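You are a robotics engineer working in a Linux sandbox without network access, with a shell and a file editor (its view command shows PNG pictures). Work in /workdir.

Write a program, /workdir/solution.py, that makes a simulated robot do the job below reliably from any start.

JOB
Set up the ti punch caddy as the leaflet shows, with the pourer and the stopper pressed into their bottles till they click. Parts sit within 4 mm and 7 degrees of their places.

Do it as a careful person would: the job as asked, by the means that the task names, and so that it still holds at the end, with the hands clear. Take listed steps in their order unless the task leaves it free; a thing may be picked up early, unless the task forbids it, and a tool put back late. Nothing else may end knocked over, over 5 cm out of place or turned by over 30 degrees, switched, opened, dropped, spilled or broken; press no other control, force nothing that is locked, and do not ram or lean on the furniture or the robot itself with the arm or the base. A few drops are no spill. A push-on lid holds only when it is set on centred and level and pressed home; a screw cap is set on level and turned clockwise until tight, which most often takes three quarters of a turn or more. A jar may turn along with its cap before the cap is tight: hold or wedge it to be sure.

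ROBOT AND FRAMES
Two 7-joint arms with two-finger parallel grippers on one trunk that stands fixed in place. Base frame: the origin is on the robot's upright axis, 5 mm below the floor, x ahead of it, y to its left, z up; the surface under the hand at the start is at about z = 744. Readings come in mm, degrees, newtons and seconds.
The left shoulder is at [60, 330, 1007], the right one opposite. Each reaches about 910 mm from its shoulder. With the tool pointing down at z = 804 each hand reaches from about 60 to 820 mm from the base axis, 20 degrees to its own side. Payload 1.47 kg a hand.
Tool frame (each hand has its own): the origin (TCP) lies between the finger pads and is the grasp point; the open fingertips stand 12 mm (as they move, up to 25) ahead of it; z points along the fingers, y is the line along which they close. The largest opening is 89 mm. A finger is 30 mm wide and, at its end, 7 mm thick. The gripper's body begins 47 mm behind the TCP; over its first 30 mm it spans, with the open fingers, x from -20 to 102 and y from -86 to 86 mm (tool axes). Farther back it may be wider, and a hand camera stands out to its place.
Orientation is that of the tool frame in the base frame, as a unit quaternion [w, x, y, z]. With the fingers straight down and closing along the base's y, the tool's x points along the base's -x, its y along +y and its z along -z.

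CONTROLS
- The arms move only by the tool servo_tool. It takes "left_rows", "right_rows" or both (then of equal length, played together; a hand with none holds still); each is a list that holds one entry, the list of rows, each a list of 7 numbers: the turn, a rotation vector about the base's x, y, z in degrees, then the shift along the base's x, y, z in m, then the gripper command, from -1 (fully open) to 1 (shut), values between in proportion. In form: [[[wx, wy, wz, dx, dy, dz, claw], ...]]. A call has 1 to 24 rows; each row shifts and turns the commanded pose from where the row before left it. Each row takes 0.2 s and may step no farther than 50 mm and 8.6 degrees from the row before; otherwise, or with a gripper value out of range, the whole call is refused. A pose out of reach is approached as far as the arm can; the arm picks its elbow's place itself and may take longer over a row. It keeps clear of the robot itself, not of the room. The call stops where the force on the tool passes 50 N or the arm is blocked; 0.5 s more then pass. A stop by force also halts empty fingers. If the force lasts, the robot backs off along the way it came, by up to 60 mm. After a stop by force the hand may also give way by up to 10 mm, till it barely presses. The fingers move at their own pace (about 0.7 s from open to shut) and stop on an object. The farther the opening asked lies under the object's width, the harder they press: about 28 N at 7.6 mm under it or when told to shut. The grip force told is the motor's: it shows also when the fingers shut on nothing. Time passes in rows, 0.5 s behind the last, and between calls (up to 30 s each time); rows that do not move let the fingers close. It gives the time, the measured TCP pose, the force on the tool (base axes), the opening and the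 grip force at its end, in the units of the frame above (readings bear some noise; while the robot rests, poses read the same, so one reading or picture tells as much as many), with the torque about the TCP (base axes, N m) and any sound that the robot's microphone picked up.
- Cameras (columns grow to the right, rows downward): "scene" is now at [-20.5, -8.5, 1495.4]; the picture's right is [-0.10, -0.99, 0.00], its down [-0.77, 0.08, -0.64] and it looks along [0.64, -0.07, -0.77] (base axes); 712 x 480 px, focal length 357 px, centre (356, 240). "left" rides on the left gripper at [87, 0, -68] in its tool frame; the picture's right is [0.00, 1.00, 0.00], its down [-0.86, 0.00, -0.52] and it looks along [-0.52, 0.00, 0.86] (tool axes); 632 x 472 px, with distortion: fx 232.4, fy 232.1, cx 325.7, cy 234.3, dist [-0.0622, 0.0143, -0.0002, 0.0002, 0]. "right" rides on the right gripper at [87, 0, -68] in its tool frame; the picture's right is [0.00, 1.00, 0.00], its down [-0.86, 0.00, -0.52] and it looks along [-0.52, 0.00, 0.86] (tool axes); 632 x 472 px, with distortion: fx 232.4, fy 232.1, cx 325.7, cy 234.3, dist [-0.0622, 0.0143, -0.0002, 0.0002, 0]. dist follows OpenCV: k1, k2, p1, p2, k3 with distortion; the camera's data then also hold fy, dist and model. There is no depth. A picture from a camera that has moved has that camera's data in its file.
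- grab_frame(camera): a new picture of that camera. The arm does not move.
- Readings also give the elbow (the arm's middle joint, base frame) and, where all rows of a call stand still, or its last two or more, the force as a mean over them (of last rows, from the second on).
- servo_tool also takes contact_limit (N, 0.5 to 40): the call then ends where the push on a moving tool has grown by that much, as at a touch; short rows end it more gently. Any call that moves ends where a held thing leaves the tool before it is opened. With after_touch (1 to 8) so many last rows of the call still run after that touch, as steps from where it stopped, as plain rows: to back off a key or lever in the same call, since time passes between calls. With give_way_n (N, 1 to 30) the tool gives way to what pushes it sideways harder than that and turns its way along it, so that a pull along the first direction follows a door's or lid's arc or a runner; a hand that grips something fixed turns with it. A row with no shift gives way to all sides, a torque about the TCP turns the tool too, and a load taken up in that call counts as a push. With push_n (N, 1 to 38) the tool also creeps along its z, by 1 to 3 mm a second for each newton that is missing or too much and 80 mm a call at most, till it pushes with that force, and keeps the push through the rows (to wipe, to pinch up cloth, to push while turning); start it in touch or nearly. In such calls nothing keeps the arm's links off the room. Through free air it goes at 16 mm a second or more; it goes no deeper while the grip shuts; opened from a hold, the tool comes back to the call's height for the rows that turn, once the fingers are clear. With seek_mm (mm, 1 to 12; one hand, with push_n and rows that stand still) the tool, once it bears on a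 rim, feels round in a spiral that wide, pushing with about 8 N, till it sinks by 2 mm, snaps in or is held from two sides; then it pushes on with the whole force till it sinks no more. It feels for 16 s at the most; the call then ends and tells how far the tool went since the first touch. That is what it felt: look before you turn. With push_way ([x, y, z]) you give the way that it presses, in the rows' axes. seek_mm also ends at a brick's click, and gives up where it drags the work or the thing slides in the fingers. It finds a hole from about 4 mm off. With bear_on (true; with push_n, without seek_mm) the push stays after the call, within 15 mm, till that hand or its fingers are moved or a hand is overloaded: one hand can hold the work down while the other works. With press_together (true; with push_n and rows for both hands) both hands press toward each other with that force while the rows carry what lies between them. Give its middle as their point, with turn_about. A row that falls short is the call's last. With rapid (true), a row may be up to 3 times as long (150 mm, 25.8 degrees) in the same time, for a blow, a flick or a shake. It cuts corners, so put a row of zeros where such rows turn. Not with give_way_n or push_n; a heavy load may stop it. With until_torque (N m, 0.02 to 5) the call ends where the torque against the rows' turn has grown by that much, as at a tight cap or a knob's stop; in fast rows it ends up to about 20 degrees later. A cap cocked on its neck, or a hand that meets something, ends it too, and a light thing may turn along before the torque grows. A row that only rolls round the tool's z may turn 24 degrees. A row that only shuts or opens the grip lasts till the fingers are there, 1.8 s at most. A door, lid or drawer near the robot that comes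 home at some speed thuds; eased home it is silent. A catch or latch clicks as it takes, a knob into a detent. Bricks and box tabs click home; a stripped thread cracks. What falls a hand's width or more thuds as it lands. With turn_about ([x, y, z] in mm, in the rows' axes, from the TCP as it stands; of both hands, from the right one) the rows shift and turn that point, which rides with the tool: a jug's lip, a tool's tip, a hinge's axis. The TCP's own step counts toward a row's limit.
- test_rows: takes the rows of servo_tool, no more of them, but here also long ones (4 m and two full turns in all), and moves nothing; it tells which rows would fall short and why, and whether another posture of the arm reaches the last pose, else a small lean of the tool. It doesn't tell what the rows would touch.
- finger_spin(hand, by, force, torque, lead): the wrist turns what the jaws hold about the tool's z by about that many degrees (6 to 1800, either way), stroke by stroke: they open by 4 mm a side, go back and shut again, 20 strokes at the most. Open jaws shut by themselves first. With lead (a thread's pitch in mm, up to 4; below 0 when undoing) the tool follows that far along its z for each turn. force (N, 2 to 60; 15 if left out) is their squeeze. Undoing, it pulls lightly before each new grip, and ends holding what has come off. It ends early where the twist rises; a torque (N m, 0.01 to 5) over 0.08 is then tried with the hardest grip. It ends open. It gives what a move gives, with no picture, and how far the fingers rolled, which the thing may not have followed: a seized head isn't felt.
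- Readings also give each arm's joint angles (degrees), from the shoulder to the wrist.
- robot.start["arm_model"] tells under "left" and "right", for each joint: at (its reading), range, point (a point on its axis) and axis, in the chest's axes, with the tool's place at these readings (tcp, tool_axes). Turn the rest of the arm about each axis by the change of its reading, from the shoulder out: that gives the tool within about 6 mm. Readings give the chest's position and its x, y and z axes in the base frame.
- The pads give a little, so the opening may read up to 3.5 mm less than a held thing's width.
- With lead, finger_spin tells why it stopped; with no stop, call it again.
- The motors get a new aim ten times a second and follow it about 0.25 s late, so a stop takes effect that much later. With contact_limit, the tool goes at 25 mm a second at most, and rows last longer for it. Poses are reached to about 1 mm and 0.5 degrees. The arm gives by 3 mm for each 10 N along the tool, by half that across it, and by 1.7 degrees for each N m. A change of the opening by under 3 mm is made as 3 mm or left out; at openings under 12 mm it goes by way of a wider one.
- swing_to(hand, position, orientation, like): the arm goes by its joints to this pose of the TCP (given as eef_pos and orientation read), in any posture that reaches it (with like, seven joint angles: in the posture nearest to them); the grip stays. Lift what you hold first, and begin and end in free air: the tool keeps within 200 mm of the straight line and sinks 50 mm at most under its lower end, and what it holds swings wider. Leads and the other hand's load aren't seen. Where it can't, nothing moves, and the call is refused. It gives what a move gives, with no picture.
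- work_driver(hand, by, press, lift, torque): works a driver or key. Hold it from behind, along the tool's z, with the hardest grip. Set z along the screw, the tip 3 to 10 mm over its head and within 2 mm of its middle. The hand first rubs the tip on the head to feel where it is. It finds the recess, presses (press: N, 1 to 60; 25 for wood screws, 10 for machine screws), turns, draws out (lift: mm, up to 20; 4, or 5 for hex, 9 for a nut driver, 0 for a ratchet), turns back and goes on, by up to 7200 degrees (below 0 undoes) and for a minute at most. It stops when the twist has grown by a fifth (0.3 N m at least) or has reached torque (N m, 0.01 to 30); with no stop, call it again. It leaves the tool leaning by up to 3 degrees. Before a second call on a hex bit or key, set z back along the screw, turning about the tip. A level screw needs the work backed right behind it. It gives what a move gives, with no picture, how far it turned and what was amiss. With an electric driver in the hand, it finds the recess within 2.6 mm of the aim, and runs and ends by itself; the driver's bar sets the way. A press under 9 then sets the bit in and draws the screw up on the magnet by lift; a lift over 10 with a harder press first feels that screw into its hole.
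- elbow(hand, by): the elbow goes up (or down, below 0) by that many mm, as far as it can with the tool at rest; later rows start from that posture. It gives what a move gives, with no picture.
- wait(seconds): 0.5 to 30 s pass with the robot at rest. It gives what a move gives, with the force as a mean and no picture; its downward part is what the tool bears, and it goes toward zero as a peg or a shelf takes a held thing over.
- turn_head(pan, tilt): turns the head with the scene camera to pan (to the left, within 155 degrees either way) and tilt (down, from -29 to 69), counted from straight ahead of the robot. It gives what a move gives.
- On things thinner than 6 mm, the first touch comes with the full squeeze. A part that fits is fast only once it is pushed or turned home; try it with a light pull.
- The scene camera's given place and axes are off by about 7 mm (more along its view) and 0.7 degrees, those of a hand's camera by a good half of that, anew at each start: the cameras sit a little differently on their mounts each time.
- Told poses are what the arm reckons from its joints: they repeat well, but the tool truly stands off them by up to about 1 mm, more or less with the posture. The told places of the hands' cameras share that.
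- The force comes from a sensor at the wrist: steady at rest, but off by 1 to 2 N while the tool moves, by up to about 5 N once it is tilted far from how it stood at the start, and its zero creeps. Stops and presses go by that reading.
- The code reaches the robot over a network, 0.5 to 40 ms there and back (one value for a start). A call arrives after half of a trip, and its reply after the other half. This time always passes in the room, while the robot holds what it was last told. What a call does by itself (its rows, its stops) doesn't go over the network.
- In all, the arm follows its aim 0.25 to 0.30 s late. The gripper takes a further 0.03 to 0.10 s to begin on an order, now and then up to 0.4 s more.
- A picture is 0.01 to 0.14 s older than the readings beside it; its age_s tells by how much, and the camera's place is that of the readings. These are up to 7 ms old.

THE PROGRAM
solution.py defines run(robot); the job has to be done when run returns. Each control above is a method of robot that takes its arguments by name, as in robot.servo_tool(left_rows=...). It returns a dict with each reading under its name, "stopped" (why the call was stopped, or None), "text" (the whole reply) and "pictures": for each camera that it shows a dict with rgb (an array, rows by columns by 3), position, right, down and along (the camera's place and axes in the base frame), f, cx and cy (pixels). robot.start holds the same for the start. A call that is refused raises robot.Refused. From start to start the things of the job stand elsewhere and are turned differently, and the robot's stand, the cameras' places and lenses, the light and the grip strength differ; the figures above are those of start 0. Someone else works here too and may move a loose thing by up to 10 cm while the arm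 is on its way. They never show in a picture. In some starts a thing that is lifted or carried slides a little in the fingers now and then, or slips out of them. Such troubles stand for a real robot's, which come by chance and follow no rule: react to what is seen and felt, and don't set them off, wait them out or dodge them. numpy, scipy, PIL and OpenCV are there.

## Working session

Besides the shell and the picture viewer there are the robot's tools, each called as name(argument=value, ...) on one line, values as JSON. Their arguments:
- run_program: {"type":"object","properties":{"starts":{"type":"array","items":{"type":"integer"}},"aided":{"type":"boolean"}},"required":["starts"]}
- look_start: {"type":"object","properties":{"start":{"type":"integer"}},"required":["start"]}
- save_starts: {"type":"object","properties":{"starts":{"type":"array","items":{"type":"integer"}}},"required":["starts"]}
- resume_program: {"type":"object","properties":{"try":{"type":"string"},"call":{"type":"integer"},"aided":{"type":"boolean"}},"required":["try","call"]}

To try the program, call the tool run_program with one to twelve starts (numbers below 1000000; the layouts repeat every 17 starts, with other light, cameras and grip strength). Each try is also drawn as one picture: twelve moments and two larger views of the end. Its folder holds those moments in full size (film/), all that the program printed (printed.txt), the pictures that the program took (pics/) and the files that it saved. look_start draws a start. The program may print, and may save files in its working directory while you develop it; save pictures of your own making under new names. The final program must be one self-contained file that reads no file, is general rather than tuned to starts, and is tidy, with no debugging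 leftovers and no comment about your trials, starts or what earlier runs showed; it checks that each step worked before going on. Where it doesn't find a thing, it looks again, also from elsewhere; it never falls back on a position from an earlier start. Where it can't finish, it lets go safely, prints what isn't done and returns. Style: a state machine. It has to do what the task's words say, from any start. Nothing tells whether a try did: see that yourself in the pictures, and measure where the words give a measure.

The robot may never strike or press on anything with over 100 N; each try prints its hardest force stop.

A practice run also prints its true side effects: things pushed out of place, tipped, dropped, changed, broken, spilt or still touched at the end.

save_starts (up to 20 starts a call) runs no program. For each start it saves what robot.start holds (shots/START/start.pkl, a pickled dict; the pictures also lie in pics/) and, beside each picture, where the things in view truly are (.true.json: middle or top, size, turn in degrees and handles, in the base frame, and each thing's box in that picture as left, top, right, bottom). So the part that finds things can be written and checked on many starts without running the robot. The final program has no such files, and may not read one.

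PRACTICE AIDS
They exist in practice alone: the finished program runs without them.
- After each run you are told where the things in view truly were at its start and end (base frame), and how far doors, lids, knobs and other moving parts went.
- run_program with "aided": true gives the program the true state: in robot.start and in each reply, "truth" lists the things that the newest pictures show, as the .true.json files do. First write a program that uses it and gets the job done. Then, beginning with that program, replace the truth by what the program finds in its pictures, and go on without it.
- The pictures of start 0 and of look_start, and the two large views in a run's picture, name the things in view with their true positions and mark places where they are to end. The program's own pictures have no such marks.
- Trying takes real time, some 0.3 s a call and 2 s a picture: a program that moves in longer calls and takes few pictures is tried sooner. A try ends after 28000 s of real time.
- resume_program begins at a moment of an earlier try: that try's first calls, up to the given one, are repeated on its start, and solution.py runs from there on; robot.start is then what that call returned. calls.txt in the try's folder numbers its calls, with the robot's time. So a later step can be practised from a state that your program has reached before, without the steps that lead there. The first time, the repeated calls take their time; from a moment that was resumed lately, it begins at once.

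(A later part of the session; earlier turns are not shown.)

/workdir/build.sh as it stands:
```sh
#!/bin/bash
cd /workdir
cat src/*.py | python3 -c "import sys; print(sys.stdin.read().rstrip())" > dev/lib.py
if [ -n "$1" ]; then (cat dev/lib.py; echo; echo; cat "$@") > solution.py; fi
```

View /tmp/a.png

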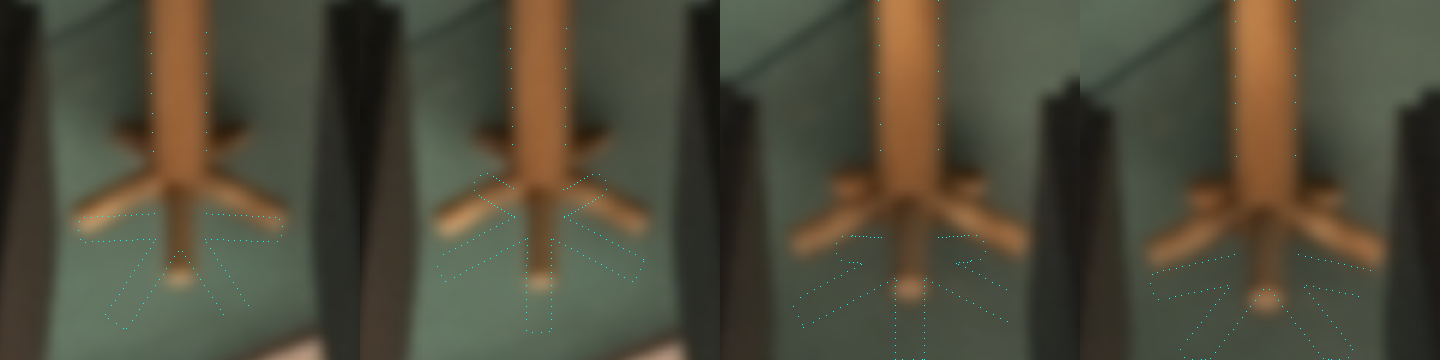

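```bash
cd /workdir && ls && wc -l src/*.py && ./build.sh && diff dev/lib.py dev/lib53.py; awk 'length>120' dev/lib.py | wc -l
```

```text
L
N
T
build.sh
dev
old
pics
runs
shots
solution.py
src
start0
   102 src/10_base.py
    81 src/20_kin.py
   188 src/30_shapes.py
   253 src/35_things.py
   186 src/40_view.py
   436 src/50_scene.py
   443 src/60_plan.py
   176 src/70_arm.py
   357 src/80_job.py
  2222 total
560d559
<     nips: tuple = ()                # tool poses and widths, for where no pinch can reach it
582,588d580
< def fork_nips(z, width):
<     """Grips from the side, with the pads flat on two neighbouring prongs."""
<     return [(turn("z", spin) @ shift(z=z) @ turn("y", 63.8) @ pointing(side, tilt)
<              @ shift(z=-6 - (tilt / 20) ** 2 - fingertip(width)), width)
<             for spin, side, tilt in itertools.product(range(36, 360, 72), (90, -90), range(-44, 45, 11))]
< 
< 
608c600
<                   [(height, 7, 0) for height in (162, 150, 110, 70, 25)], nips=fork_nips(185.5, 3.5)),
---
>                   [(height, 7, 0) for height in (162, 150, 110, 70, 25)]),
1342,1346d1333
<     def sampled(self, awkward):
<         """The indices of a few of the least awkward postures; with leeway, of some others after them."""
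<         order = np.argsort(awkward)
<         return np.r_[order[:40:8], order[40::1 + len(order) // 8]] if self.leeway else order[:40:8]
< 
1352c1339
<         for q in Q[self.sampled(awkward)]:
---
>         for q in Q[np.argsort(awkward)[:40:8]]:
1495c1482
<                 free = (awkward[k] for k in space.sampled(awkward) if space.arm_room(Q[k]) > 0)
---
>                 free = (awkward[k] for k in np.argsort(awkward)[:40:8] if space.arm_room(Q[k]) > 0)
1528d1514
<         nips = [Transfer(8, self.name, grasp, width) for grasp, width in self.part.nips]
1531c1517
<                 t for t in (*self.holds(self.pose), *self.pinches(rolls), *nips)
---
>                 t for t in (*self.holds(self.pose), *self.pinches(rolls))
1729c1715
<         return self.width > 1.5 and self.reading("gripper_force") > 2
---
>         return self.width > 3 and self.reading("gripper_force") > 2
0
```

```bash
cd /workdir && cat src/10_base.py src/35_things.py
```

```text
"""Sets up the ti punch caddy: rum, pourer, syrup, stopper, lime, glass and swizzle stick, in that order.

The hands' cameras find each thing by its colours and measure it by its edges (View, Scene). A planner
picks a hand, a grip and a free route for each part, with a stop on the table where it needs a second
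grip (Space, Planner). A state machine takes each part, measures it in the fingers, feels it into its
seat, measures it there, corrects it if need be, and presses the two plugs till they click (Job).
"""

import itertools
from collections import Counter
from copy import copy
from dataclasses import dataclass, replace
from enum import Enum, auto
from functools import cached_property, lru_cache, reduce

import cv2
import numpy as np
from scipy.spatial import cKDTree
from scipy.spatial.transform import Rotation

HANDS = ("left", "right")
UP = np.array([0.0, 0.0, 1.0])


# ---------------------------------------------------------------- geometry
# Lengths are in mm and angles in degrees. A pose is a 4 x 4 matrix.

def unit(v):
    v = np.asarray(v, float)
    return v / np.maximum(np.linalg.norm(v, axis=-1, keepdims=True), 1e-12)


def dot(a, b):
    return (a * b).sum(-1)


def wrap(angle, period=360.0):
    return (angle + period / 2) % period - period / 2


def shift(x=0.0, y=0.0, z=0.0):
    T = np.eye(4)
    T[:3, 3] = x, y, z
    return T


def turn(axis, angle):
    """The pose (or poses, for an array of angles) turned about "x", "y" or "z"."""
    a = np.radians(angle)
    i, j = {"x": (1, 2), "y": (2, 0), "z": (0, 1)}[axis]
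    T = np.zeros(np.shape(a) + (4, 4)) + np.eye(4)
    T[..., i, i] = T[..., j, j] = np.cos(a)
    T[..., j, i] = np.sin(a)
    T[..., i, j] = -np.sin(a)
    return T


def inv(T):
    return np.linalg.inv(T)


def apply(T, points):
    return np.asarray(points, float) @ T[:3, :3].T + T[:3, 3]


def nudged(T, step):
    """T shifted by step[:3] and turned about its own origin by step[3:], in outer axes."""
    out = T.copy()
    out[:3, :3] = cv2.Rodrigues(np.radians(np.asarray(step[3:], float)))[0] @ T[:3, :3]
    out[:3, 3] += step[:3]
    return out


def difference(A, B):
    """The step for which nudged(A, step) is B."""
    spin = Rotation.from_matrix(B[:3, :3] @ A[:3, :3].T).as_rotvec(degrees=True)
    return np.r_[B[:3, 3] - A[:3, 3], spin]


def heading(v):
    return float(np.degrees(np.arctan2(v[1], v[0])))


def lean(T):
    """How far the z axis of a pose is from upright."""
    return np.degrees(np.arccos(np.clip(T[..., 2, 2], -1, 1)))


def pointing(azimuth, tilt):
    """Tool attitude: fingers `tilt` from straight down toward `azimuth`, camera on top."""
    return turn("z", azimuth) @ turn("y", -tilt) @ turn("x", 180)


def ring(radius, z, count, x=0.0):
    a = np.arange(count) * 2 * np.pi / count
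    return np.c_[x + radius * np.cos(a), radius * np.sin(a), np.full(count, float(z))]


def line(a, b, count, trim=0.0):
    return np.asarray(a, float) + np.linspace(trim, 1 - trim, count)[:, None] * np.subtract(b, a)


# ------------------------------------------------------------------ things

@dataclass(eq=False)
class Kind:
    """What is known of a thing beforehand, in its own frame."""
    shape: Shape
    probes: list                    # (colour, points); the first does not depend on its turn
    pitch: tuple                    # steps of the search for it, in mm and degrees
    rests: tuple = (np.eye(4),)     # the ways it can rest on the table
    look: Shape = None              # what shows in pictures, where that is not its shape
    label: tuple = None             # the radius and the weights of its label
    fallen: "Kind" = None           # its probes and look when it lies, where those differ

    def seen(self, pose):
        return self.fallen if self.fallen and lean(pose) > 45 else self

    @property
    def tall(self):
        return self.shape.cloud[:, 2].max() > 100

    def rests_like(self, pose):
        """The rests that lean about like the pose, the likest first."""
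        rests = sorted(self.rests, key=lambda rest: -dot(rest[2, :3], pose[2, :3]))
        return [rest for rest in rests if abs(lean(rest) - lean(rests[0])) < 9]

    @property
    def sloping(self):
        """The step in which slopes are tried, where it lies with one end on something else."""
        return min(1300 / np.ptp(self.shape.cloud[:, 2]), 22)

    @cached_property
    def traces(self):
        """Its probes where the table need not be behind it: its own colours, and the change to the picture."""
        skin = self.shape.cloud
        inner = skin[np.linspace(0, len(skin) - 1, 23).astype(int)] * (0.8, 0.8, 1)
        own = [(colour, points) for colour, points in self.probes if ("not" in colour) == ("table" in colour)]
        return [("new", points) for _, points in own] + [("new", inner), *own]

    def resting(self, rest):
        return shift(z=-apply(rest, self.shape.cloud)[:, 2].min()) @ rest


@dataclass(eq=False)
class Thing:
    kind: Kind
    pose: np.ndarray

    @property
    def cloud(self):
        return apply(self.pose, self.kind.shape.cloud)


def spine(low, high, count=4):
    return line(low * UP, high * UP, count)


def border(x, y, z, count=8):
    ends = [line((s * x, -y / 2, z), (s * x, y / 2, z), 3) for s in (-1, 1)]
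    return np.vstack(ends + [line((-x, s * y, z), (x, s * y, z), count) for s in (-1, 1)])


def board(length, depth, height, holes=()):
    return Shape([Slab(length, (-depth / 2, height), (depth / 2, height), height, 6)],
                 [round_edge(r, height - 0.5, int(8 + r), x) for x, r in holes])


def bottle(radius, shoulder, neck_radius, neck, top, level, liquid, label):
    body = Shape([Cone(0, shoulder, radius), Cone(shoulder, neck, radius, neck_radius), Cone(neck, top, neck_radius)])
    foil = Cone(neck, top - 4, neck_radius)
    beside = [("table", spine(10, neck, 5) + (0, side * (radius + 13), 0)) for side in (-1, 1)]
    fallen = Kind(
        body,
        [("not table", ring(10, level / 2, 4)), ("warm", spine(10, level - 5, 8)), ("warm", spine(neck + 4, top - 8)),
         ("not warm", spine(-22, top + 16, 2)), *beside],
        (8, 10), look=Shape([Cone(6, level, radius - 3.8), foil], colour="warm", slack=1))
    marks = [round_edge(radius - 3.8, level, 48), round_edge(neck_radius, top - 4, 24),
             round_edge(neck_radius - 0.2, top, 12)]
    return Kind(
        body,
        [(liquid, ring(radius - 8, level, 8)), ("foil", spine(neck - 6, neck + 8)),
         ("not table", spine(top - 8, top, 2)), ("table", ring(radius + 16, level, 12))],
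        (8, 360), (np.eye(4), LYING @ shift(z=-level / 2)), Shape([foil], marks), (radius + 0.2, label), fallen)


def glass():
    """Its gilt band shows as a dull ring while it stands, and as a bright arch when it lies."""
    body, arch = Shape([Cone(0, 70, 21, 28)]), ring(27.7, 66.5, 24)[9:16]
    band = [round_edge(28, 70, 48), round_edge(27.25, 62.8, 32)]
    fallen = Kind(
        body,
        [("gilt", arch[2:5]), ("gilt", arch), ("haze", spine(20, 45)), ("not haze", spine(100, 130))],
        (4, 15), look=Shape(body.pieces, [edge[edge[:, 0] < -7] for edge in band], slack=1))
    return Kind(
        body,
        [("rim", ring(27.5, 67, 12)), ("rim", ring(27.5, 67, 30)),
         ("not rim", np.vstack([ring(17, 67, 8), ring(38, 67, 12)])), ("table", ring(14, 50, 6))],
        (4, 360), (np.eye(4), turn("y", 84.3) @ shift(z=-68)), Shape([], band), fallen=fallen)


def lime():
    """It belongs on its cut side; on its round side it stays at almost any lean."""
    pieces = [Dome(25.4, 24)]
    fallen = Kind(
        Shape(pieces, [round_edge(24.5, -0.1, 32)], slack=2),
        [("flesh", ring(6, 0, 4)), ("flesh", ring(18, 0, 12)), ("not flesh", ring(29, 0, 12))],
        (8, 20))
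    return Kind(
        Shape(pieces, colour="lime", slack=2),
        [("lime", ring(18, 6, 8)), ("not lime", ring(34, 6, 8))],
        (8, 360), tuple(turn("y", angle) for angle in (0, 120, 135, 150, 165, 179)), fallen=fallen)


def page(across, heights):
    return np.vstack([line((-across, 0.56 * z - 97, z), (across, 0.56 * z - 97, z), 6) for z in heights])


LYING = turn("y", 90)
SEATS = {"rum": -121.9, "syrup": -47.8, "lime": 20.9, "glass": 89.4, "stick": 145}      # along the caddy
BORES = {"rum": 26.85, "syrup": 22.1, "glass": 23.4, "stick": 3.95}                     # radii of the deep seats
BEND, SPOUT = (-1.7, 0, 43), (-12.1, 0, 60)
PRONGS = ring(14.8, 191.4, 5)

# A label spans LABEL_ARC to either side of its bottle's -y. It is told from the glass by the tones
# at some heights, weighted as here: on the label their sum is positive.
LABEL_ARC = 70
RUM_LABEL = dict.fromkeys((39, 43), (-1.15, -0.2, -1.25)) | dict.fromkeys((49, 52), (-0.25, -0.05, 1.45))
SYRUP_LABEL = dict.fromkeys((44, 61), (0.2, -2.15, 1.25)) | {71: (-1.25, 1.8, -1.65)}

KINDS = {
    "caddy": Kind(
        board(336, 90, 36, [(SEATS[name], radius) for name, radius in BORES.items()]),
        [("walnut", ring(30, 36, 6)), ("walnut", border(160, 37, 36)), ("table", border(186, 66, 0)),
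         ("hollow", np.vstack([ring(17, 36, 8, SEATS[name]) for name in ("rum", "syrup", "glass")]))],
        (14, 10)),
    "leaflet": Kind(
        Shape([Slab(420, (0.56 * z - 97, z), (0.56 * z - 60, z + 66), 2, 15) for z in range(1, 200, 66)]
              + [Slab(420, (-97, 2), (97, 2), 2, 30), Slab(260, (15, 200), (97, 2), 2, 30)]),
        [("paper", ring(30, 170, 4)), ("paper", page(200, (10, 90, 170, 255))),
         ("not paper", np.vstack([page(200, (-18, 283)), page(228, (40, 130, 220))[[0, 5, 6, 11, 12, 17]]]))],
        (25, 10), look=Shape([Slab(420, (-97, 2), (51, 265), 2, 15)])),
    "block": Kind(
        board(180, 52, 29),
        [("pale", ring(16, 29, 6)), ("pale", border(85, 21, 29)), ("not pale", border(106, 42, 15))],
        (8, 10)),
    "rum": bottle(26, 108, 12.6, 140, 170, 97.6, "amber", RUM_LABEL),
    "syrup": bottle(21, 75, 11.3, 102.5, 125, 69.8, "ruby", SYRUP_LABEL),
    "lime": lime(),
    "stopper": Kind(
        Shape([Cone(-14.5, -13, 5, 6), Cone(-13, 0, 6), Cone(0, 12.5, 11.9), Cone(12.5, 14, 11.9, 10.5)]),
        [("red", spine(6, 8, 2)), ("red", ring(8, 8, 6)), ("cork", spine(-13, -8, 3))],
        (5, 20), tuple(turn("y", a) @ shift(z=-7) for a in (90, 180))),
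    "pourer": Kind(
        Shape([Cone(-17.6, -15.5, 5.6, 6.9), Cone(-15.5, 0, 6.9), Cone(0, 12, 12.75), Cone(12, 16.5, 12.3, 4),
               Cone(16.5, 38, 4.1, 3.55), Cone(38, BEND, 3.55, 3.35), Cone(BEND, SPOUT, 3.35, 2.3, 3)]),
        [("black", ring(7, 5, 4)), ("black", np.vstack([ring(9, 5, 6), spine(-16, -8)])),
         ("steel", np.vstack([spine(22, 42), line(BEND, SPOUT, 4, 0.15)])),
         ("not black", np.vstack([ring(21, 5, 8), ring(8, 28, 4), spine(-30, -26, 2)]))],
        (5, 8), tuple(LYING @ turn("z", a) @ shift(z=-5) for a in (148, -148))),
    "stick": Kind(
        Shape([Cone(0, 4, 2.2, 3.6), Cone(4, 185.5, 3.6)] + [Cone(185.5, p, 1.75, weight=1.5) for p in PRONGS]),
        [("pale", spine(90, 94, 2)), ("pale", spine(20, 180, 9)), ("cork", ring(9, 189, 5)),
         ("cork", spine(3, 8, 2)), ("not cork", spine(-9, -5, 2)),
         ("not cork", np.vstack([ring(14, z, 4)[1::2] for z in (10, 60, 110, 160)]))],
        (5, 4), (turn("y", 86.6) @ shift(z=-92), turn("y", 87.4) @ turn("z", 36) @ shift(z=-92))),
    "glass": glass(),
}


@dataclass
class Part:
    """Where a part belongs, and how it can be held.

    A hold is the tool's tilt from the part's axis, a height on that axis, and how far that point
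    lies from the fingertips and from the pads' lower side. A pinch only serves to move a lying
    part to a better spot: it is a height on the axis, the width there, and the jaws' skew.
    """
    base: str                       # the thing that takes it
    seat: np.ndarray                # its pose in that thing's frame
    depth: float                    # how far it goes in
    entered: float                  # the height over its seat below which it may be let go
    period: int                     # the turn after which it looks the same; 0 if it is round
    width: float                    # at a hold
    holds: list
    pinches: tuple = ()
    cap: float = 0                  # the height at which it is pressed home, if it has to be
    twists: tuple = ()              # its holds once it is seated, where those differ
    belly: tuple = None             # the width and the holds once it has fallen, where those differ
    slants: tuple = ()              # leans from which it topples into its usual rest
    nips: tuple = ()                # tool poses and widths, for where no pinch can reach it
    soft: bool = False

    @property
    def shallow(self):
        """Whether its height does not tell if it is in its seat or on the rim."""
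        return self.depth < self.entered


def neck_holds(z, half):
    shares = (0, 1, 2), (15, 0.9, 1.5), (30, 0.85, 1.1), (45, 0.85, 0.85), (60, 1.1, 0.85), (75, 1.3, 0.9)
    return [(tilt, z, half * tip, min(half * side, 15)) for tilt, tip, side in shares]


def belly_holds(z):
    return [(tilt, z, 12, 15) for tilt in (45, 60, 75, 90)]


def collar_holds(z):
    return [(90, z, 9, 8), (75, z, 5.5, 13), (60, z, 6, 22), (45, z, 6, 23), (25, z, 4, 10), (0, z, 5, 15)]


def fork_nips(z, width):
    """Grips from the side, with the pads flat on two neighbouring prongs."""
    return [(turn("z", spin) @ shift(z=z) @ turn("y", 63.8) @ pointing(side, tilt)
             @ shift(z=-6 - (tilt / 20) ** 2 - fingertip(width)), width)
            for spin, side, tilt in itertools.product(range(36, 360, 72), (90, -90), range(-44, 45, 11))]


PARTS = {
    "rum": Part("caddy", shift(SEATS["rum"], 0, 14), 24, 10, 360, 24.6, neck_holds(158, 12),
                [(height, 52, 0) for height in (70, 92, 40)], belly=(52, belly_holds(75))),
    "pourer": Part("rum", shift(z=170), 18, 13.5, 360, 25.6, collar_holds(6),
                   [(6, 25.6, 0), (6, 28, 25), (-10, 13.8, 0), (30, 6.4, 0)], 15,
                   [(0, 6, 3.5, 15), (15, 6, 3, 10), (30, 7, 4, 8), (45, 7, 4, 6), (90, 6, 9, 3.5)]),
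    "syrup": Part("caddy", shift(SEATS["syrup"], 0, 18), 20, 9, 360, 22.2, neck_holds(116, 9),
                  [(height, 42, 0) for height in (55, 25)], belly=(42, belly_holds(53))),
    "stopper": Part("syrup", shift(z=125), 15, 11, 0, 23.6, collar_holds(7),
                    [(8, 23.6, 0), (-9, 12, 0), (7, 27, 30), (7, 26.5, 45),
                     (1.3, 32, 60), (0.7, 32, 70), (0.2, 30.5, 80), (0, 29, 90)], 14, slants=(25,)),
    "lime": Part("caddy", shift(SEATS["lime"], 0, 33), 5, 9, 0, 51,
                 [(0, 6, 3, 15), (15, 7.5, 3, 8), (30, 8.5, 4, 6), (45, 9.2, 5, 5), (60, 8.6, 6, 4)],
                 [(3, 51, 0)], slants=(20, 35, 50, 60), soft=True),
    "glass": Part("caddy", shift(SEATS["glass"], 0, 24), 14, 7, 0, 56,
                  [(tilt, 68, 16, 15) for tilt in range(0, 61, 15)] + [(75, 54, 14, 15), (90, 50, 14, 15)],
                  [(58, 56, 0), (35, 52, 0), (12, 47, 0)]),
    "stick": Part("caddy", shift(SEATS["stick"], 0, 7), 31, 15, 72, 7,
                  [(90, 125, 6.5, 15), (90, 100, 5, 15), (75, 145, 5.5, 19), (60, 150, 5.5, 23)],
                  [(height, 7, 0) for height in (162, 150, 110, 70, 25)], nips=fork_nips(185.5, 3.5)),
}

# From where a seated part is measured: the height looked at, the camera's distance and elevation,
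# its best bearings in the part's frame, and the least number of such views.
AROUND = range(0, 360, 30)
SIGHTS = {
    "rum": (90, 180, 42, (-25, -155), 1),
    "pourer": (25, 105, 42, (150, 210, 180, 300, 330), 2),
    "syrup": (60, 160, 42, (-25, -155), 1),
    "stopper": (5, 130, 55, AROUND, 0),
    "lime": (10, 150, 45, AROUND, 2),
    "glass": (55, 170, 62, AROUND, 0),
    "stick": (175, 120, 55, AROUND, 1),
}
```

```bash
cd /workdir && cat src/50_scene.py
```

```text
# ------------------------------------------------------------------- scene

AREA = ((250, 1200), (-750, 750))                       # where the table may lie
POSE_ERROR = (0.45, 0.45, 0.45, 0.05, 0.05, 0.05)       # of the tool, from one view to another
RANGE_ERROR = 1.5                                       # of a thing's distance, as its size tells it
ON_TABLE = (8, 8, 0, 0, 0, 5)                           # how far a thing may be off its guessed pose
PROPPED = (8, 8, 5, 8, 8, 8)
IN_SEAT = (1.2, 1.2, 0.7, 0.2, 0.2, 0)
LEANING = (0.7, 0.7, 0.7, 2, 2, 0)
FIRM = (0.3, 1, 0.3, 0.12, 0.12, 0.12)                  # in the fingers, in the tool's axes
SLID = (3, 1, 3, 1, 6, 1)
SUNK = (0.6, 0.6, 3, 0.2, 0.2, 0.2)
UNMOVED = (0.7, 0.7, 0.3, 0, 0, 0.15)
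LEANS = np.vstack([ring(1.3 * k, 0, max(6 * k, 1)) for k in range(5)])
GOOD_TURN, GOOD_LEAN = 3.5, 1.8                         # of a part in its seat
GOOD_OFFSET = (3.3, 3.3, 2.2)                           # of a part in a shallow recess
MERITS = (0.47, 0.4, 0.33)                              # of colours times edges, as more views come in
SURE = 0.52                                             # the merit at which a search ends
CANDIDATES = 4                                          # how many doubtful places a search brings up
UNSEEN = 0.3                                            # what a hidden point counts for


class Place(Enum):
    """Where a loose thing may have come to rest."""
    TABLE = auto()
    BOARD = auto()
    PROPPED = auto()


def grid(limits, pitch):
    axes = [np.arange(low, high + pitch / 2, pitch) for low, high in limits]
    return np.stack(np.meshgrid(*axes, indexing="ij"), axis=-1).reshape(-1, len(axes)).astype(float)


def shown(colour, points, looks):
    """The share of the visible points, along the last axis, that show the colour."""
    total, count = 0.0, 0.0
    for view, cover in looks:
        uv = view.project(points)
        seen = view.sees(points, cover, uv)
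        total, count = total + dot(view.colour(colour, uv), seen), count + seen.sum(-1)
    lacking = np.maximum(0.3 * len(looks) * points.shape[-2] - count, 0)
    return (total + UNSEEN * lacking) / (count + lacking)


def likeness(probes, poses, looks):
    """How well the pictures show the probes' colours at each pose, from 0 to 1."""
    shares = [shown(colour, points @ poses[:, :3, :3].transpose(0, 2, 1) + poses[:, None, :3, 3], looks)
              for colour, points in probes]
    return np.exp(np.log(np.maximum(shares, 0.01)).mean(0))


class Scene:
    """What the hands' cameras have found out about the table and the things on it."""

    def __init__(self):
        self.cameras = {hand: Camera() for hand in HANDS}
        self.table = 740.0
        self.outline = None
        self.things = {}

    def others(self, *names):
        return [thing for name, thing in self.things.items() if name not in names]

    def seat(self, name):
        seat = self.things[PARTS[name].base].pose @ PARTS[name].seat
        return spun(seat, heading(self.things["caddy"].pose[:, 0]) - heading(seat[:, 0]))

    def seated(self, name, pose=None):
        """Whether the part stands in its seat, however it is turned."""
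        if name not in PARTS or not {name, PARTS[name].base} <= self.things.keys():
            return False
        pose = self.things[name].pose if pose is None else pose
        limits = GOOD_OFFSET if PARTS[name].shallow else 16
        return np.linalg.norm((pose - self.seat(name))[:3, 3] / limits) < 1 and lean(pose) < 15

    def leans(self, name):
        return KINDS[name].tall and lean(self.things[name].pose) > GOOD_LEAN

    def misturn(self, name):
        """By how much a seated part is turned from how it should stand."""
        angle = heading(self.things[name].pose[:, 0]) - heading(self.things["caddy"].pose[:, 0])
        return wrap(angle, PARTS[name].period) if PARTS[name].period else 0.0

    def put(self, name, pose):
        """Notes a thing's pose; the parts seated in it go along."""
        change = pose @ inv(self.things[name].pose)
        for other, part in PARTS.items():
            if part.base == name and other in self.things and self.seated(other):
                self.put(other, change @ self.things[other].pose)
        self.things[name].pose = pose

    def hover(self, name, pose):
        """The pose above this one at which the part is clear of what it stands in or lies against."""
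        rise = PARTS[name].depth if self.seated(name, pose) else 35 * (lean(pose) > 20)
        return shift(z=HOVER + rise) @ pose

    def inset(self, spots):
        """How far inside the table's edge the spots lie."""
        inward = unit(np.roll(self.outline, -1, axis=0) - self.outline)[:, ::-1] * (-1, 1)
        return dot(spots[:, None] - self.outline, inward).min(1)

    def room(self, spots, name):
        """How far the spots lie from all things but the named one, as seen from above."""
        clouds = [thing.cloud[:, :2] for thing in self.others(name)]
        return cKDTree(np.vstack(clouds + [np.zeros((1, 2))])).query(spots)[0]

    def ledge(self, spots):
        """The height of the board that lies at each spot; 0 where the table is bare."""
        heights = np.zeros(len(spots))
        for board in (self.things[name] for name in ("caddy", "block") if name in self.things):
            local = (spots - board.pose[:2, 3]) @ board.pose[:2, :2]
            corner = board.kind.shape.cloud.max(0)
            heights[(np.abs(local) < corner[:2]).all(1)] = corner[2]
        return heights

    def spots(self, name, place, spots):
        """Those of the spots at which a thing may rest in that place, each with its height."""
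        room, ledge, level = self.room(spots, name), self.ledge(spots), np.full(len(spots), self.table)
        if place is Place.TABLE:
            return np.c_[spots, level][(room > 9) & (self.inset(spots) > 20)]
        if place is Place.BOARD:
            return np.c_[spots, level + ledge][ledge > 0]
        beside = cKDTree(spots[ledge > 0]).query(spots)[0] < 70
        return np.vstack([np.c_[spots, level + rise][beside] for rise in (6, 20, 34, 48)])

    def find_table(self, views):
        spots = grid(AREA, 10)
        points = np.c_[spots, np.full(len(spots), self.table)][:, None] + ring(4, 0, 3)
        bare = spots[shown("table", points, [(view, view.cover()) for view in views]) > 0.55]
        self.outline = cv2.convexHull(bare.astype(np.float32))[:, 0] if len(bare) > 500 else None
        return self.outline is not None

    def find_mounts(self, views):
        """Places each camera on its hand by where the open fingers appear."""
        for camera in self.cameras.values():
            own = [view for view in views if view.camera is camera]
            view, told = own[0], inv(camera.told)
            edge = finger_edges(view.width).edges(camera.told[:3, 3])
            points, ahead = apply(told, edge[:, :3]), apply(told, edge[:, :3] + edge[:, 3:])
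            normal = 1.5 * unit(view.pixels(ahead) - view.pixels(points))[:, ::-1] * (1, -1)
            shifts = grid(((-14, 14), (-12, 12), (-12, 16)), 1.2) * (1, 1, 1.6)
            image, scores = np.log(np.mean([v.image for v in own], axis=0) + 10), []
            for batch in np.array_split(shifts, 12):
                uv = view.pixels(points - batch[:, None])
                contrast = np.linalg.norm(sample(image, uv + normal) - sample(image, uv - normal), axis=-1)
                scores.extend(np.minimum(contrast, 1).mean(1))
            camera.mount = camera.told @ shift(*shifts[np.argmax(scores)])

    def calibrate(self, views):
        """Measures the cameras' mounts and the table's height on the fingers and the caddy."""
        caddy, cameras = self.things["caddy"], list(self.cameras.values())

        def mounts(x):
            return {c: nudged(c.mount, step) for c, step in zip(cameras, x.reshape(-1, 6))}

        def place(x):
            mount, pose = mounts(x), nudged(caddy.pose, x[12:18])
            return [inv(nudged(view.tool, error) @ mount[view.camera]) @ pose
                    for view, error in zip(views, x[18:].reshape(-1, 6))
                    ] + [inv(mount[view.camera]) for view in views]

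        tracks = [(view, caddy.kind.shape, view.cover(self.others("caddy"))) for view in views]
        tracks += [(view, finger_edges(view.width), None) for view in views]
        sigma = (3, 3, 3, 0.3, 0.3, 0.3) * 2 + (9, 9, 9, 0, 0, 3) + POSE_ERROR * len(views)
        x, met = fit_edges(tracks, place, sigma, (9, 7, 5, 3, 2, 1.5))
        if met > 0.6:
            for camera, mount in mounts(x).items():
                camera.mount = mount
            caddy.pose = nudged(caddy.pose, x[12:18])
            self.table = caddy.pose[2, 3]
        return met > 0.6

    def orient(self, views):
        """Finds the table and the caddy, and measures the cameras on them."""
        self.find_mounts(views)
        if not self.find_table(views):
            return False
        pose, score = next(self.search("caddy", np.eye(4), views))
        self.things["caddy"] = Thing(KINDS["caddy"], pose)
        return score > 0.4 and self.calibrate(views)

    def search(self, name, rest, views, place=Place.TABLE, nearby=False):
        """The poses at which the colours of a thing that rests in that way show best, and how well."""
        kind, looks, propped = KINDS[name].seen(rest), self.looks(name, views), place is Place.PROPPED
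        (pitch, turning), probes = kind.pitch, kind.traces if propped else kind.probes
        steps = np.array([pitch, pitch, 8 * propped, turning, kind.sloping * propped])
        area = [(c - 130, c + 130) for c in self.things[name].cloud.mean(0)[:2]] if nearby else AREA
        spots = self.spots(name, place, grid(area, pitch))

        def poses(places):
            T = turn("z", places[:, 3]) @ turn("y", places[:, 4]) @ rest
            T[:, :3, 3] += places[:, :3] + (kind.resting(rest) - rest)[:3, 3]
            if propped:
                T[:, 2, 3] = np.maximum(T[:, 2, 3], self.table - (T[:, 2, :3] @ kind.shape.cloud.T).min(1))
            return T.astype(np.float32)

        def fittest(places, probes, count):
            batches = np.array_split(places, 1 + len(places) // 1500)
            score = np.hstack([likeness(probes, poses(batch), looks) for batch in batches])
            order = np.argsort(-score)[:count]
            return places[order[score[order] >= 0.3 * score.max()]], score.max()

        likely = np.c_[spots, np.zeros((len(spots), 2))]
        if len(likely):
            likely, _ = fittest(likely, probes[:1], 100 * turning)
        while len(likely):
            places, slopes = likely, (-(70 // kind.sloping), 3) if propped else (0, 0)
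            tries = grid([(0, 0)] * 3 + [(0, 360 // turning - 1), slopes], 1) * steps
            for scale, count in zip((1, 0.6, 0.4, 0.2, 0.1, 0.05), (30, 30, 10, 3, 1, 1)):
                places, score = fittest((places[:, None] + tries).reshape(-1, 5), probes, count)
                tries = np.unique(grid([(-1, 1)] * 5, 1) * steps, axis=0) * scale
            yield poses(places)[0].astype(float), score
            likely = likely[np.linalg.norm((likely - places)[:, :2], axis=1) > 30]

    def refine(self, name, pose, views, sigma=ON_TABLE, about=None, roll=0, reaches=(6, 4, 3, 2, 1.5)):
        """Fits a thing's edges; returns its pose and the share of its edges that were met.

        sigma is its freedom in the frame `about`, and roll that around its own axis.
        """
        about = shift(*pose[:3, 3]) if about is None else about
        sights = [np.r_[unit((about - view.pose)[:3, 3]), 0, 0, 0] for view in views]
        errors = np.r_[np.multiply(POSE_ERROR, len(views) > 1), RANGE_ERROR]

        def moved(x):
            return about @ nudged(np.eye(4), x[:6]) @ inv(about) @ pose @ turn("z", x[6])

        def place(x):
            return [inv(nudged(view.pose, error[:6] + error[6] * sight)) @ moved(x)
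                    for view, sight, error in zip(views, sights, x[7:].reshape(-1, 7))]

        kind = KINDS[name].seen(pose)
        shape = kind.look or kind.shape
        if sigma is PROPPED:        # the boards behind it are of its own colour
            shape = Shape(shape.pieces, shape.marks, slack=shape.slack)
        reaches = (20, 12, *reaches) if shape.colour or shape.slack > 1 else reaches
        tracks = [(view, shape, cover) for view, cover in self.looks(name, views)]
        x, met = fit_edges(tracks, place, np.r_[sigma, roll, np.tile(errors, len(views))], reaches)
        return moved(x), met

    def looks(self, name, views):
        return [(view, view.cover(self.others(name))) for view in views]

    def in_sight(self, name, view):
        """The share of a thing that the view should show."""
        return view.sees(self.things[name].cloud, view.cover(self.others(name))).mean()

    def evidence(self, name, pose, views):
        return likeness(KINDS[name].seen(pose).probes, pose[None], self.looks(name, views))[0]

    def candidates(self, name, views, place, nearby):
        """Rounds of guesses at a thing's pose, one for each way it may rest in that place, with their scores."""
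        rests = KINDS[name].rests_like(self.things[name].pose) if nearby else KINDS[name].rests
        if place is Place.PROPPED:
            views = [view for view in views if view.earlier]
            rests = [rest for rest in rests if views and 45 < lean(rest) < 135]
        searches = [self.search(name, rest, views, place, nearby) for rest in rests]
        for guesses in itertools.islice(itertools.zip_longest(*searches), CANDIDATES):
            yield filter(None, guesses)

    def find(self, name, views, merit=0.26, places=(Place.TABLE,), nearby=False, rival=0):
        """Searches for a thing and notes where it is, unless a rival fit meets more of its edges."""
        best = None
        for place in places:
            sigma, roll = (PROPPED, 15) if place is Place.PROPPED else (ON_TABLE, 0)
            if sigma is PROPPED and best is not None:       # a freer fit has to be clearly better
                merit *= 1.25
            for guesses in self.candidates(name, views, place, nearby):
                for guess, score in guesses:
                    pivot = shift(*apply(guess, KINDS[name].seen(guess).probes[0][1]).mean(0))
                    for angle in (0, -10, 10, -20, 20) if lean(guess) > 45 and score > 0.6 else (0,):
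                        if score > max(merit, 0.6 * nearby) and (merit < SURE or not angle):
                            start = pivot @ turn("z", angle) @ inv(pivot) @ guess
                            pose, met = self.refine(name, start, views, sigma, roll=roll)
                            if met > max(0.45, rival) and score * met > merit:
                                best, merit = pose, score * met
                if merit > SURE:
                    break
        if best is not None:
            self.things.setdefault(name, Thing(KINDS[name], best))
            self.put(name, best)
            self.read_label(name, views)
        return best is not None

    def track(self, name, views, sigma, turns=((0, 0, 0),), least=0.5, roll=0):
        """Measures a thing anew close to where it was, trying each of these turns about its own axes."""
        guesses = [self.things[name].pose @ nudged(np.eye(4), np.r_[0, 0, 0, vector]) for vector in turns]
        fits = [self.refine(name, guess, views, sigma, roll=roll) for guess in guesses]
        pose, met = max(fits, key=lambda fit: fit[1])
        if met > least:
            self.put(name, pose)
        return met > least

    def track_seated(self, name, views):
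        """Measures where a part stands in its seat, and whether a tall one leans."""
        if not KINDS[name].tall:
            return self.track(name, views, IN_SEAT)
        return (self.track(name, views, IN_SEAT, least=0.75)
                or self.track(name, views, LEANING, LEANS, least=0.45))

    def track_held(self, name, view):
        """Measures how a part lies in the fingers; false if it does not show there."""
        pose, pads = self.things[name].pose, view.tool @ shift(z=15)
        roll = 3 * (lean(pose) > 45 and bool(PARTS[name].period))
        guesses = [(pose @ turn("z", angle), FIRM, pads, abs(angle) / 300)
                   for angle in ((0, -12, 12, -24, 24, -36, 36) if roll else (0,))]
        guesses += [(shift(z=-drop) @ pose, SUNK, shift(*pads[:3, 3]), 0.14) for drop in range(3, 28, 5)]
        guesses += [(pads @ shift(x, 0, z) @ turn("y", angle) @ inv(pads) @ pose, SLID, pads, 0.3)
                    for x, z, angle in itertools.product((0, -6, 6), (0, -6, 6), (0, -14, 14))]
        best, merit = pose, 0
        for guess, sigma, about, doubt in guesses:
            if merit < 0.88 - doubt and not (doubt and PARTS[name].soft):
                fitted, met = self.refine(name, guess, [view], sigma, about, roll)
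                if met - doubt > merit + 0.02:
                    best, merit = fitted, met - doubt
        if merit > 0.35:
            self.things[name].pose = best
        return merit > 0.35 or (PARTS[name].soft and self.evidence(name, pose, [view]) > 0.35)

    def measure(self, name, views):
        """Measures how a part stands and is turned in its seat; false if the views leave that open."""
        if PARTS[name].shallow:
            self.track(PARTS[name].base, views, UNMOVED)
        period, there = PARTS[name].period, self.track_seated(name, views)
        if KINDS[name].label or not period:
            return there and self.read_label(name, views)
        sigma, leans = (LEANING, LEANS[:19]) if KINDS[name].tall else (IN_SEAT, LEANS[:1])
        turns = [tilt + angle * UP for tilt in leans for angle in range(0, period, 12)]
        return self.track(name, views, sigma, turns, least=0.6, roll=10)

    def locate(self, name, views):
        """Measures a part that rests in its seat or on the table, or finds it nearby."""
        pose = self.things[name].pose
        if self.seated(name):
            return self.track_seated(name, views)
        lying, best, merit = lean(pose) > 45, pose, 0
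        guesses = [(self.rested(name, rest, angle), 0.08 * rank)
                   for rank, rest in enumerate(KINDS[name].rests_like(pose)) for angle in {0, -3 * lying, 3 * lying}]
        for guess, doubt in guesses + [(pose, 0.02)]:
            fitted, met = self.refine(name, guess, views, (3, 3, 0.3, 0, 0, 5 * lying))
            if met - doubt > merit:
                best, merit = fitted, met - doubt
        if merit < 0.75 and self.find(name, views, nearby=True, rival=merit + 0.15):
            return True
        there = merit > 0.55 or (merit > 0.38 and merit * self.evidence(name, best, views) > 0.2)
        if there:
            self.put(name, best)
        return there

    def account_for(self, name, views, merit):
        """Finds a thing by a fit of that merit; at the least merit, it may also show faintly where it was."""
        known, seated = name in self.things, self.seated(name)
        if name not in PARTS:
            return (known and self.locate(name, views)) or self.find(name, views, merit)
        least = 0.8 if KINDS[name].tall else 0.5
        if seated and self.refine(name, self.things[name].pose, views, UNMOVED)[1] > least:
            return True
        return ((seated and self.track_seated(name, views)) or (known and self.find_seated(name, views))
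                or self.find(name, views, MERITS[0] if seated else merit, Place)
                or (known and self.find_cocked(name, views))
                or (known and merit == MERITS[-1] and self.locate(name, views)))

    def find_seated(self, name, views):
        """Whether a part has left its spot and fallen into its seat."""
        seat = self.seat(name)
        pose, met = self.refine(name, seat, views, (4, 4, 2, 1, 1, 0))
        there = (met > 0.55 and np.linalg.norm((pose - seat)[:3, 3]) < 8
                 and self.refine(name, self.things[name].pose, views, UNMOVED)[1] < 0.55)
        if there:
            self.things[name].pose = seat
        return there

    def find_cocked(self, name, views):
        """Whether a bottle has fallen with one edge into its seat, and leans far over."""
        trial = copy(self)
        trial.things = {**self.things, name: Thing(KINDS[name], shift(z=9) @ self.seat(name))}
        there = KINDS[name].label and trial.track(name, views, PROPPED, 6 * LEANS, least=0.75)
        if there:
            self.put(name, trial.things[name].pose)
        return there

    def settle(self, name, inserted):
        """Lets a released part sink into its seat or onto the table."""
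        thing = self.things[name]
        if inserted:
            seat = self.seat(name)
            thing.pose = spun(seat, heading(thing.pose[:, 0]) - heading(seat[:, 0]))
        else:
            thing.pose = self.rested(name, thing.kind.rests_like(thing.pose)[0])

    def drop(self, name):
        """Takes a part that has left the grip to have fallen straight down, till it is seen again."""
        thing = self.things[name]
        if not self.seated(name):
            thing.pose = shift(z=self.table - thing.cloud[:, 2].min()) @ thing.pose

    def rested(self, name, rest, angle=0):
        """A thing's pose if it comes to rest in that way on what is under it, turned by the angle."""
        T = self.things[name].pose @ inv(rest)
        height = self.table + (name in PARTS) * self.ledge(T[None, :2, 3])[0]
        return shift(*T[:2, 3], height) @ turn("z", heading(T[:, 0]) + angle) @ KINDS[name].resting(rest)

    def watch(self, view, handled):
        """Follows loose things, other than the handled one, that the view shows to have been moved."""
        for name, thing in self.things.items():
            if (name != handled and not self.seated(name) and self.in_sight(name, view) > 0.7
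                    and self.evidence(name, thing.pose, [view]) < 0.35):
                _, met = self.refine(name, thing.pose, [view])
                if met < 0.55:
                    self.find(name, [view], nearby=True, rival=met + 0.2)

    def read_label(self, name, views):
        """Turns a standing bottle so that its label is where it shows; true if sure enough to act on."""
        thing, score = self.things[name], np.zeros(360)
        if not thing.kind.label or lean(thing.pose) > 15:
            return True
        radius, weights = thing.kind.label
        for view in views:
            pose, _ = self.refine(name, thing.pose, [view], IN_SEAT, reaches=(3, 2, 1.5))
            behind = [other for other in PARTS if self.seated(other)
                      and dot((self.things[other].pose - pose)[:2, 3], (view.pose - pose)[:2, 3]) < 0]
            cover = view.cover(self.others(name, *behind))
            toward = unit(apply(inv(pose), view.pose[:3, 3]) - ring(radius, 50, 360)) * (1, 1, 0)
            facing = (np.clip(2 * dot(unit(toward), ring(1, 0, 360)) - 0.9, 0, 1)
                      * np.clip(3 * np.linalg.norm(toward, axis=1) - 1, 0, 1))
            points = apply(pose, np.stack([ring(radius, z, 360) for z in weights]))
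            tones = sample(np.dstack(view.tones), view.project(points))
            signal = np.einsum("zat,zt->a", tones, list(weights.values()))
            vote = np.clip(signal, -1, 1) * facing * view.sees(points, cover).all(0)
            score += sum(np.roll(vote, 90 + k) for k in range(-LABEL_ARC, LABEL_ARC + 1))
        best = np.argmax(score - 0.02 * np.abs(wrap(np.arange(360))))
        thing.pose = thing.pose @ turn("z", best)
        rivals = np.abs(wrap(np.arange(360) - best)) > max(9, abs(self.misturn(name)) / 2)
        return score[best] - score[rivals].max() > 3
```

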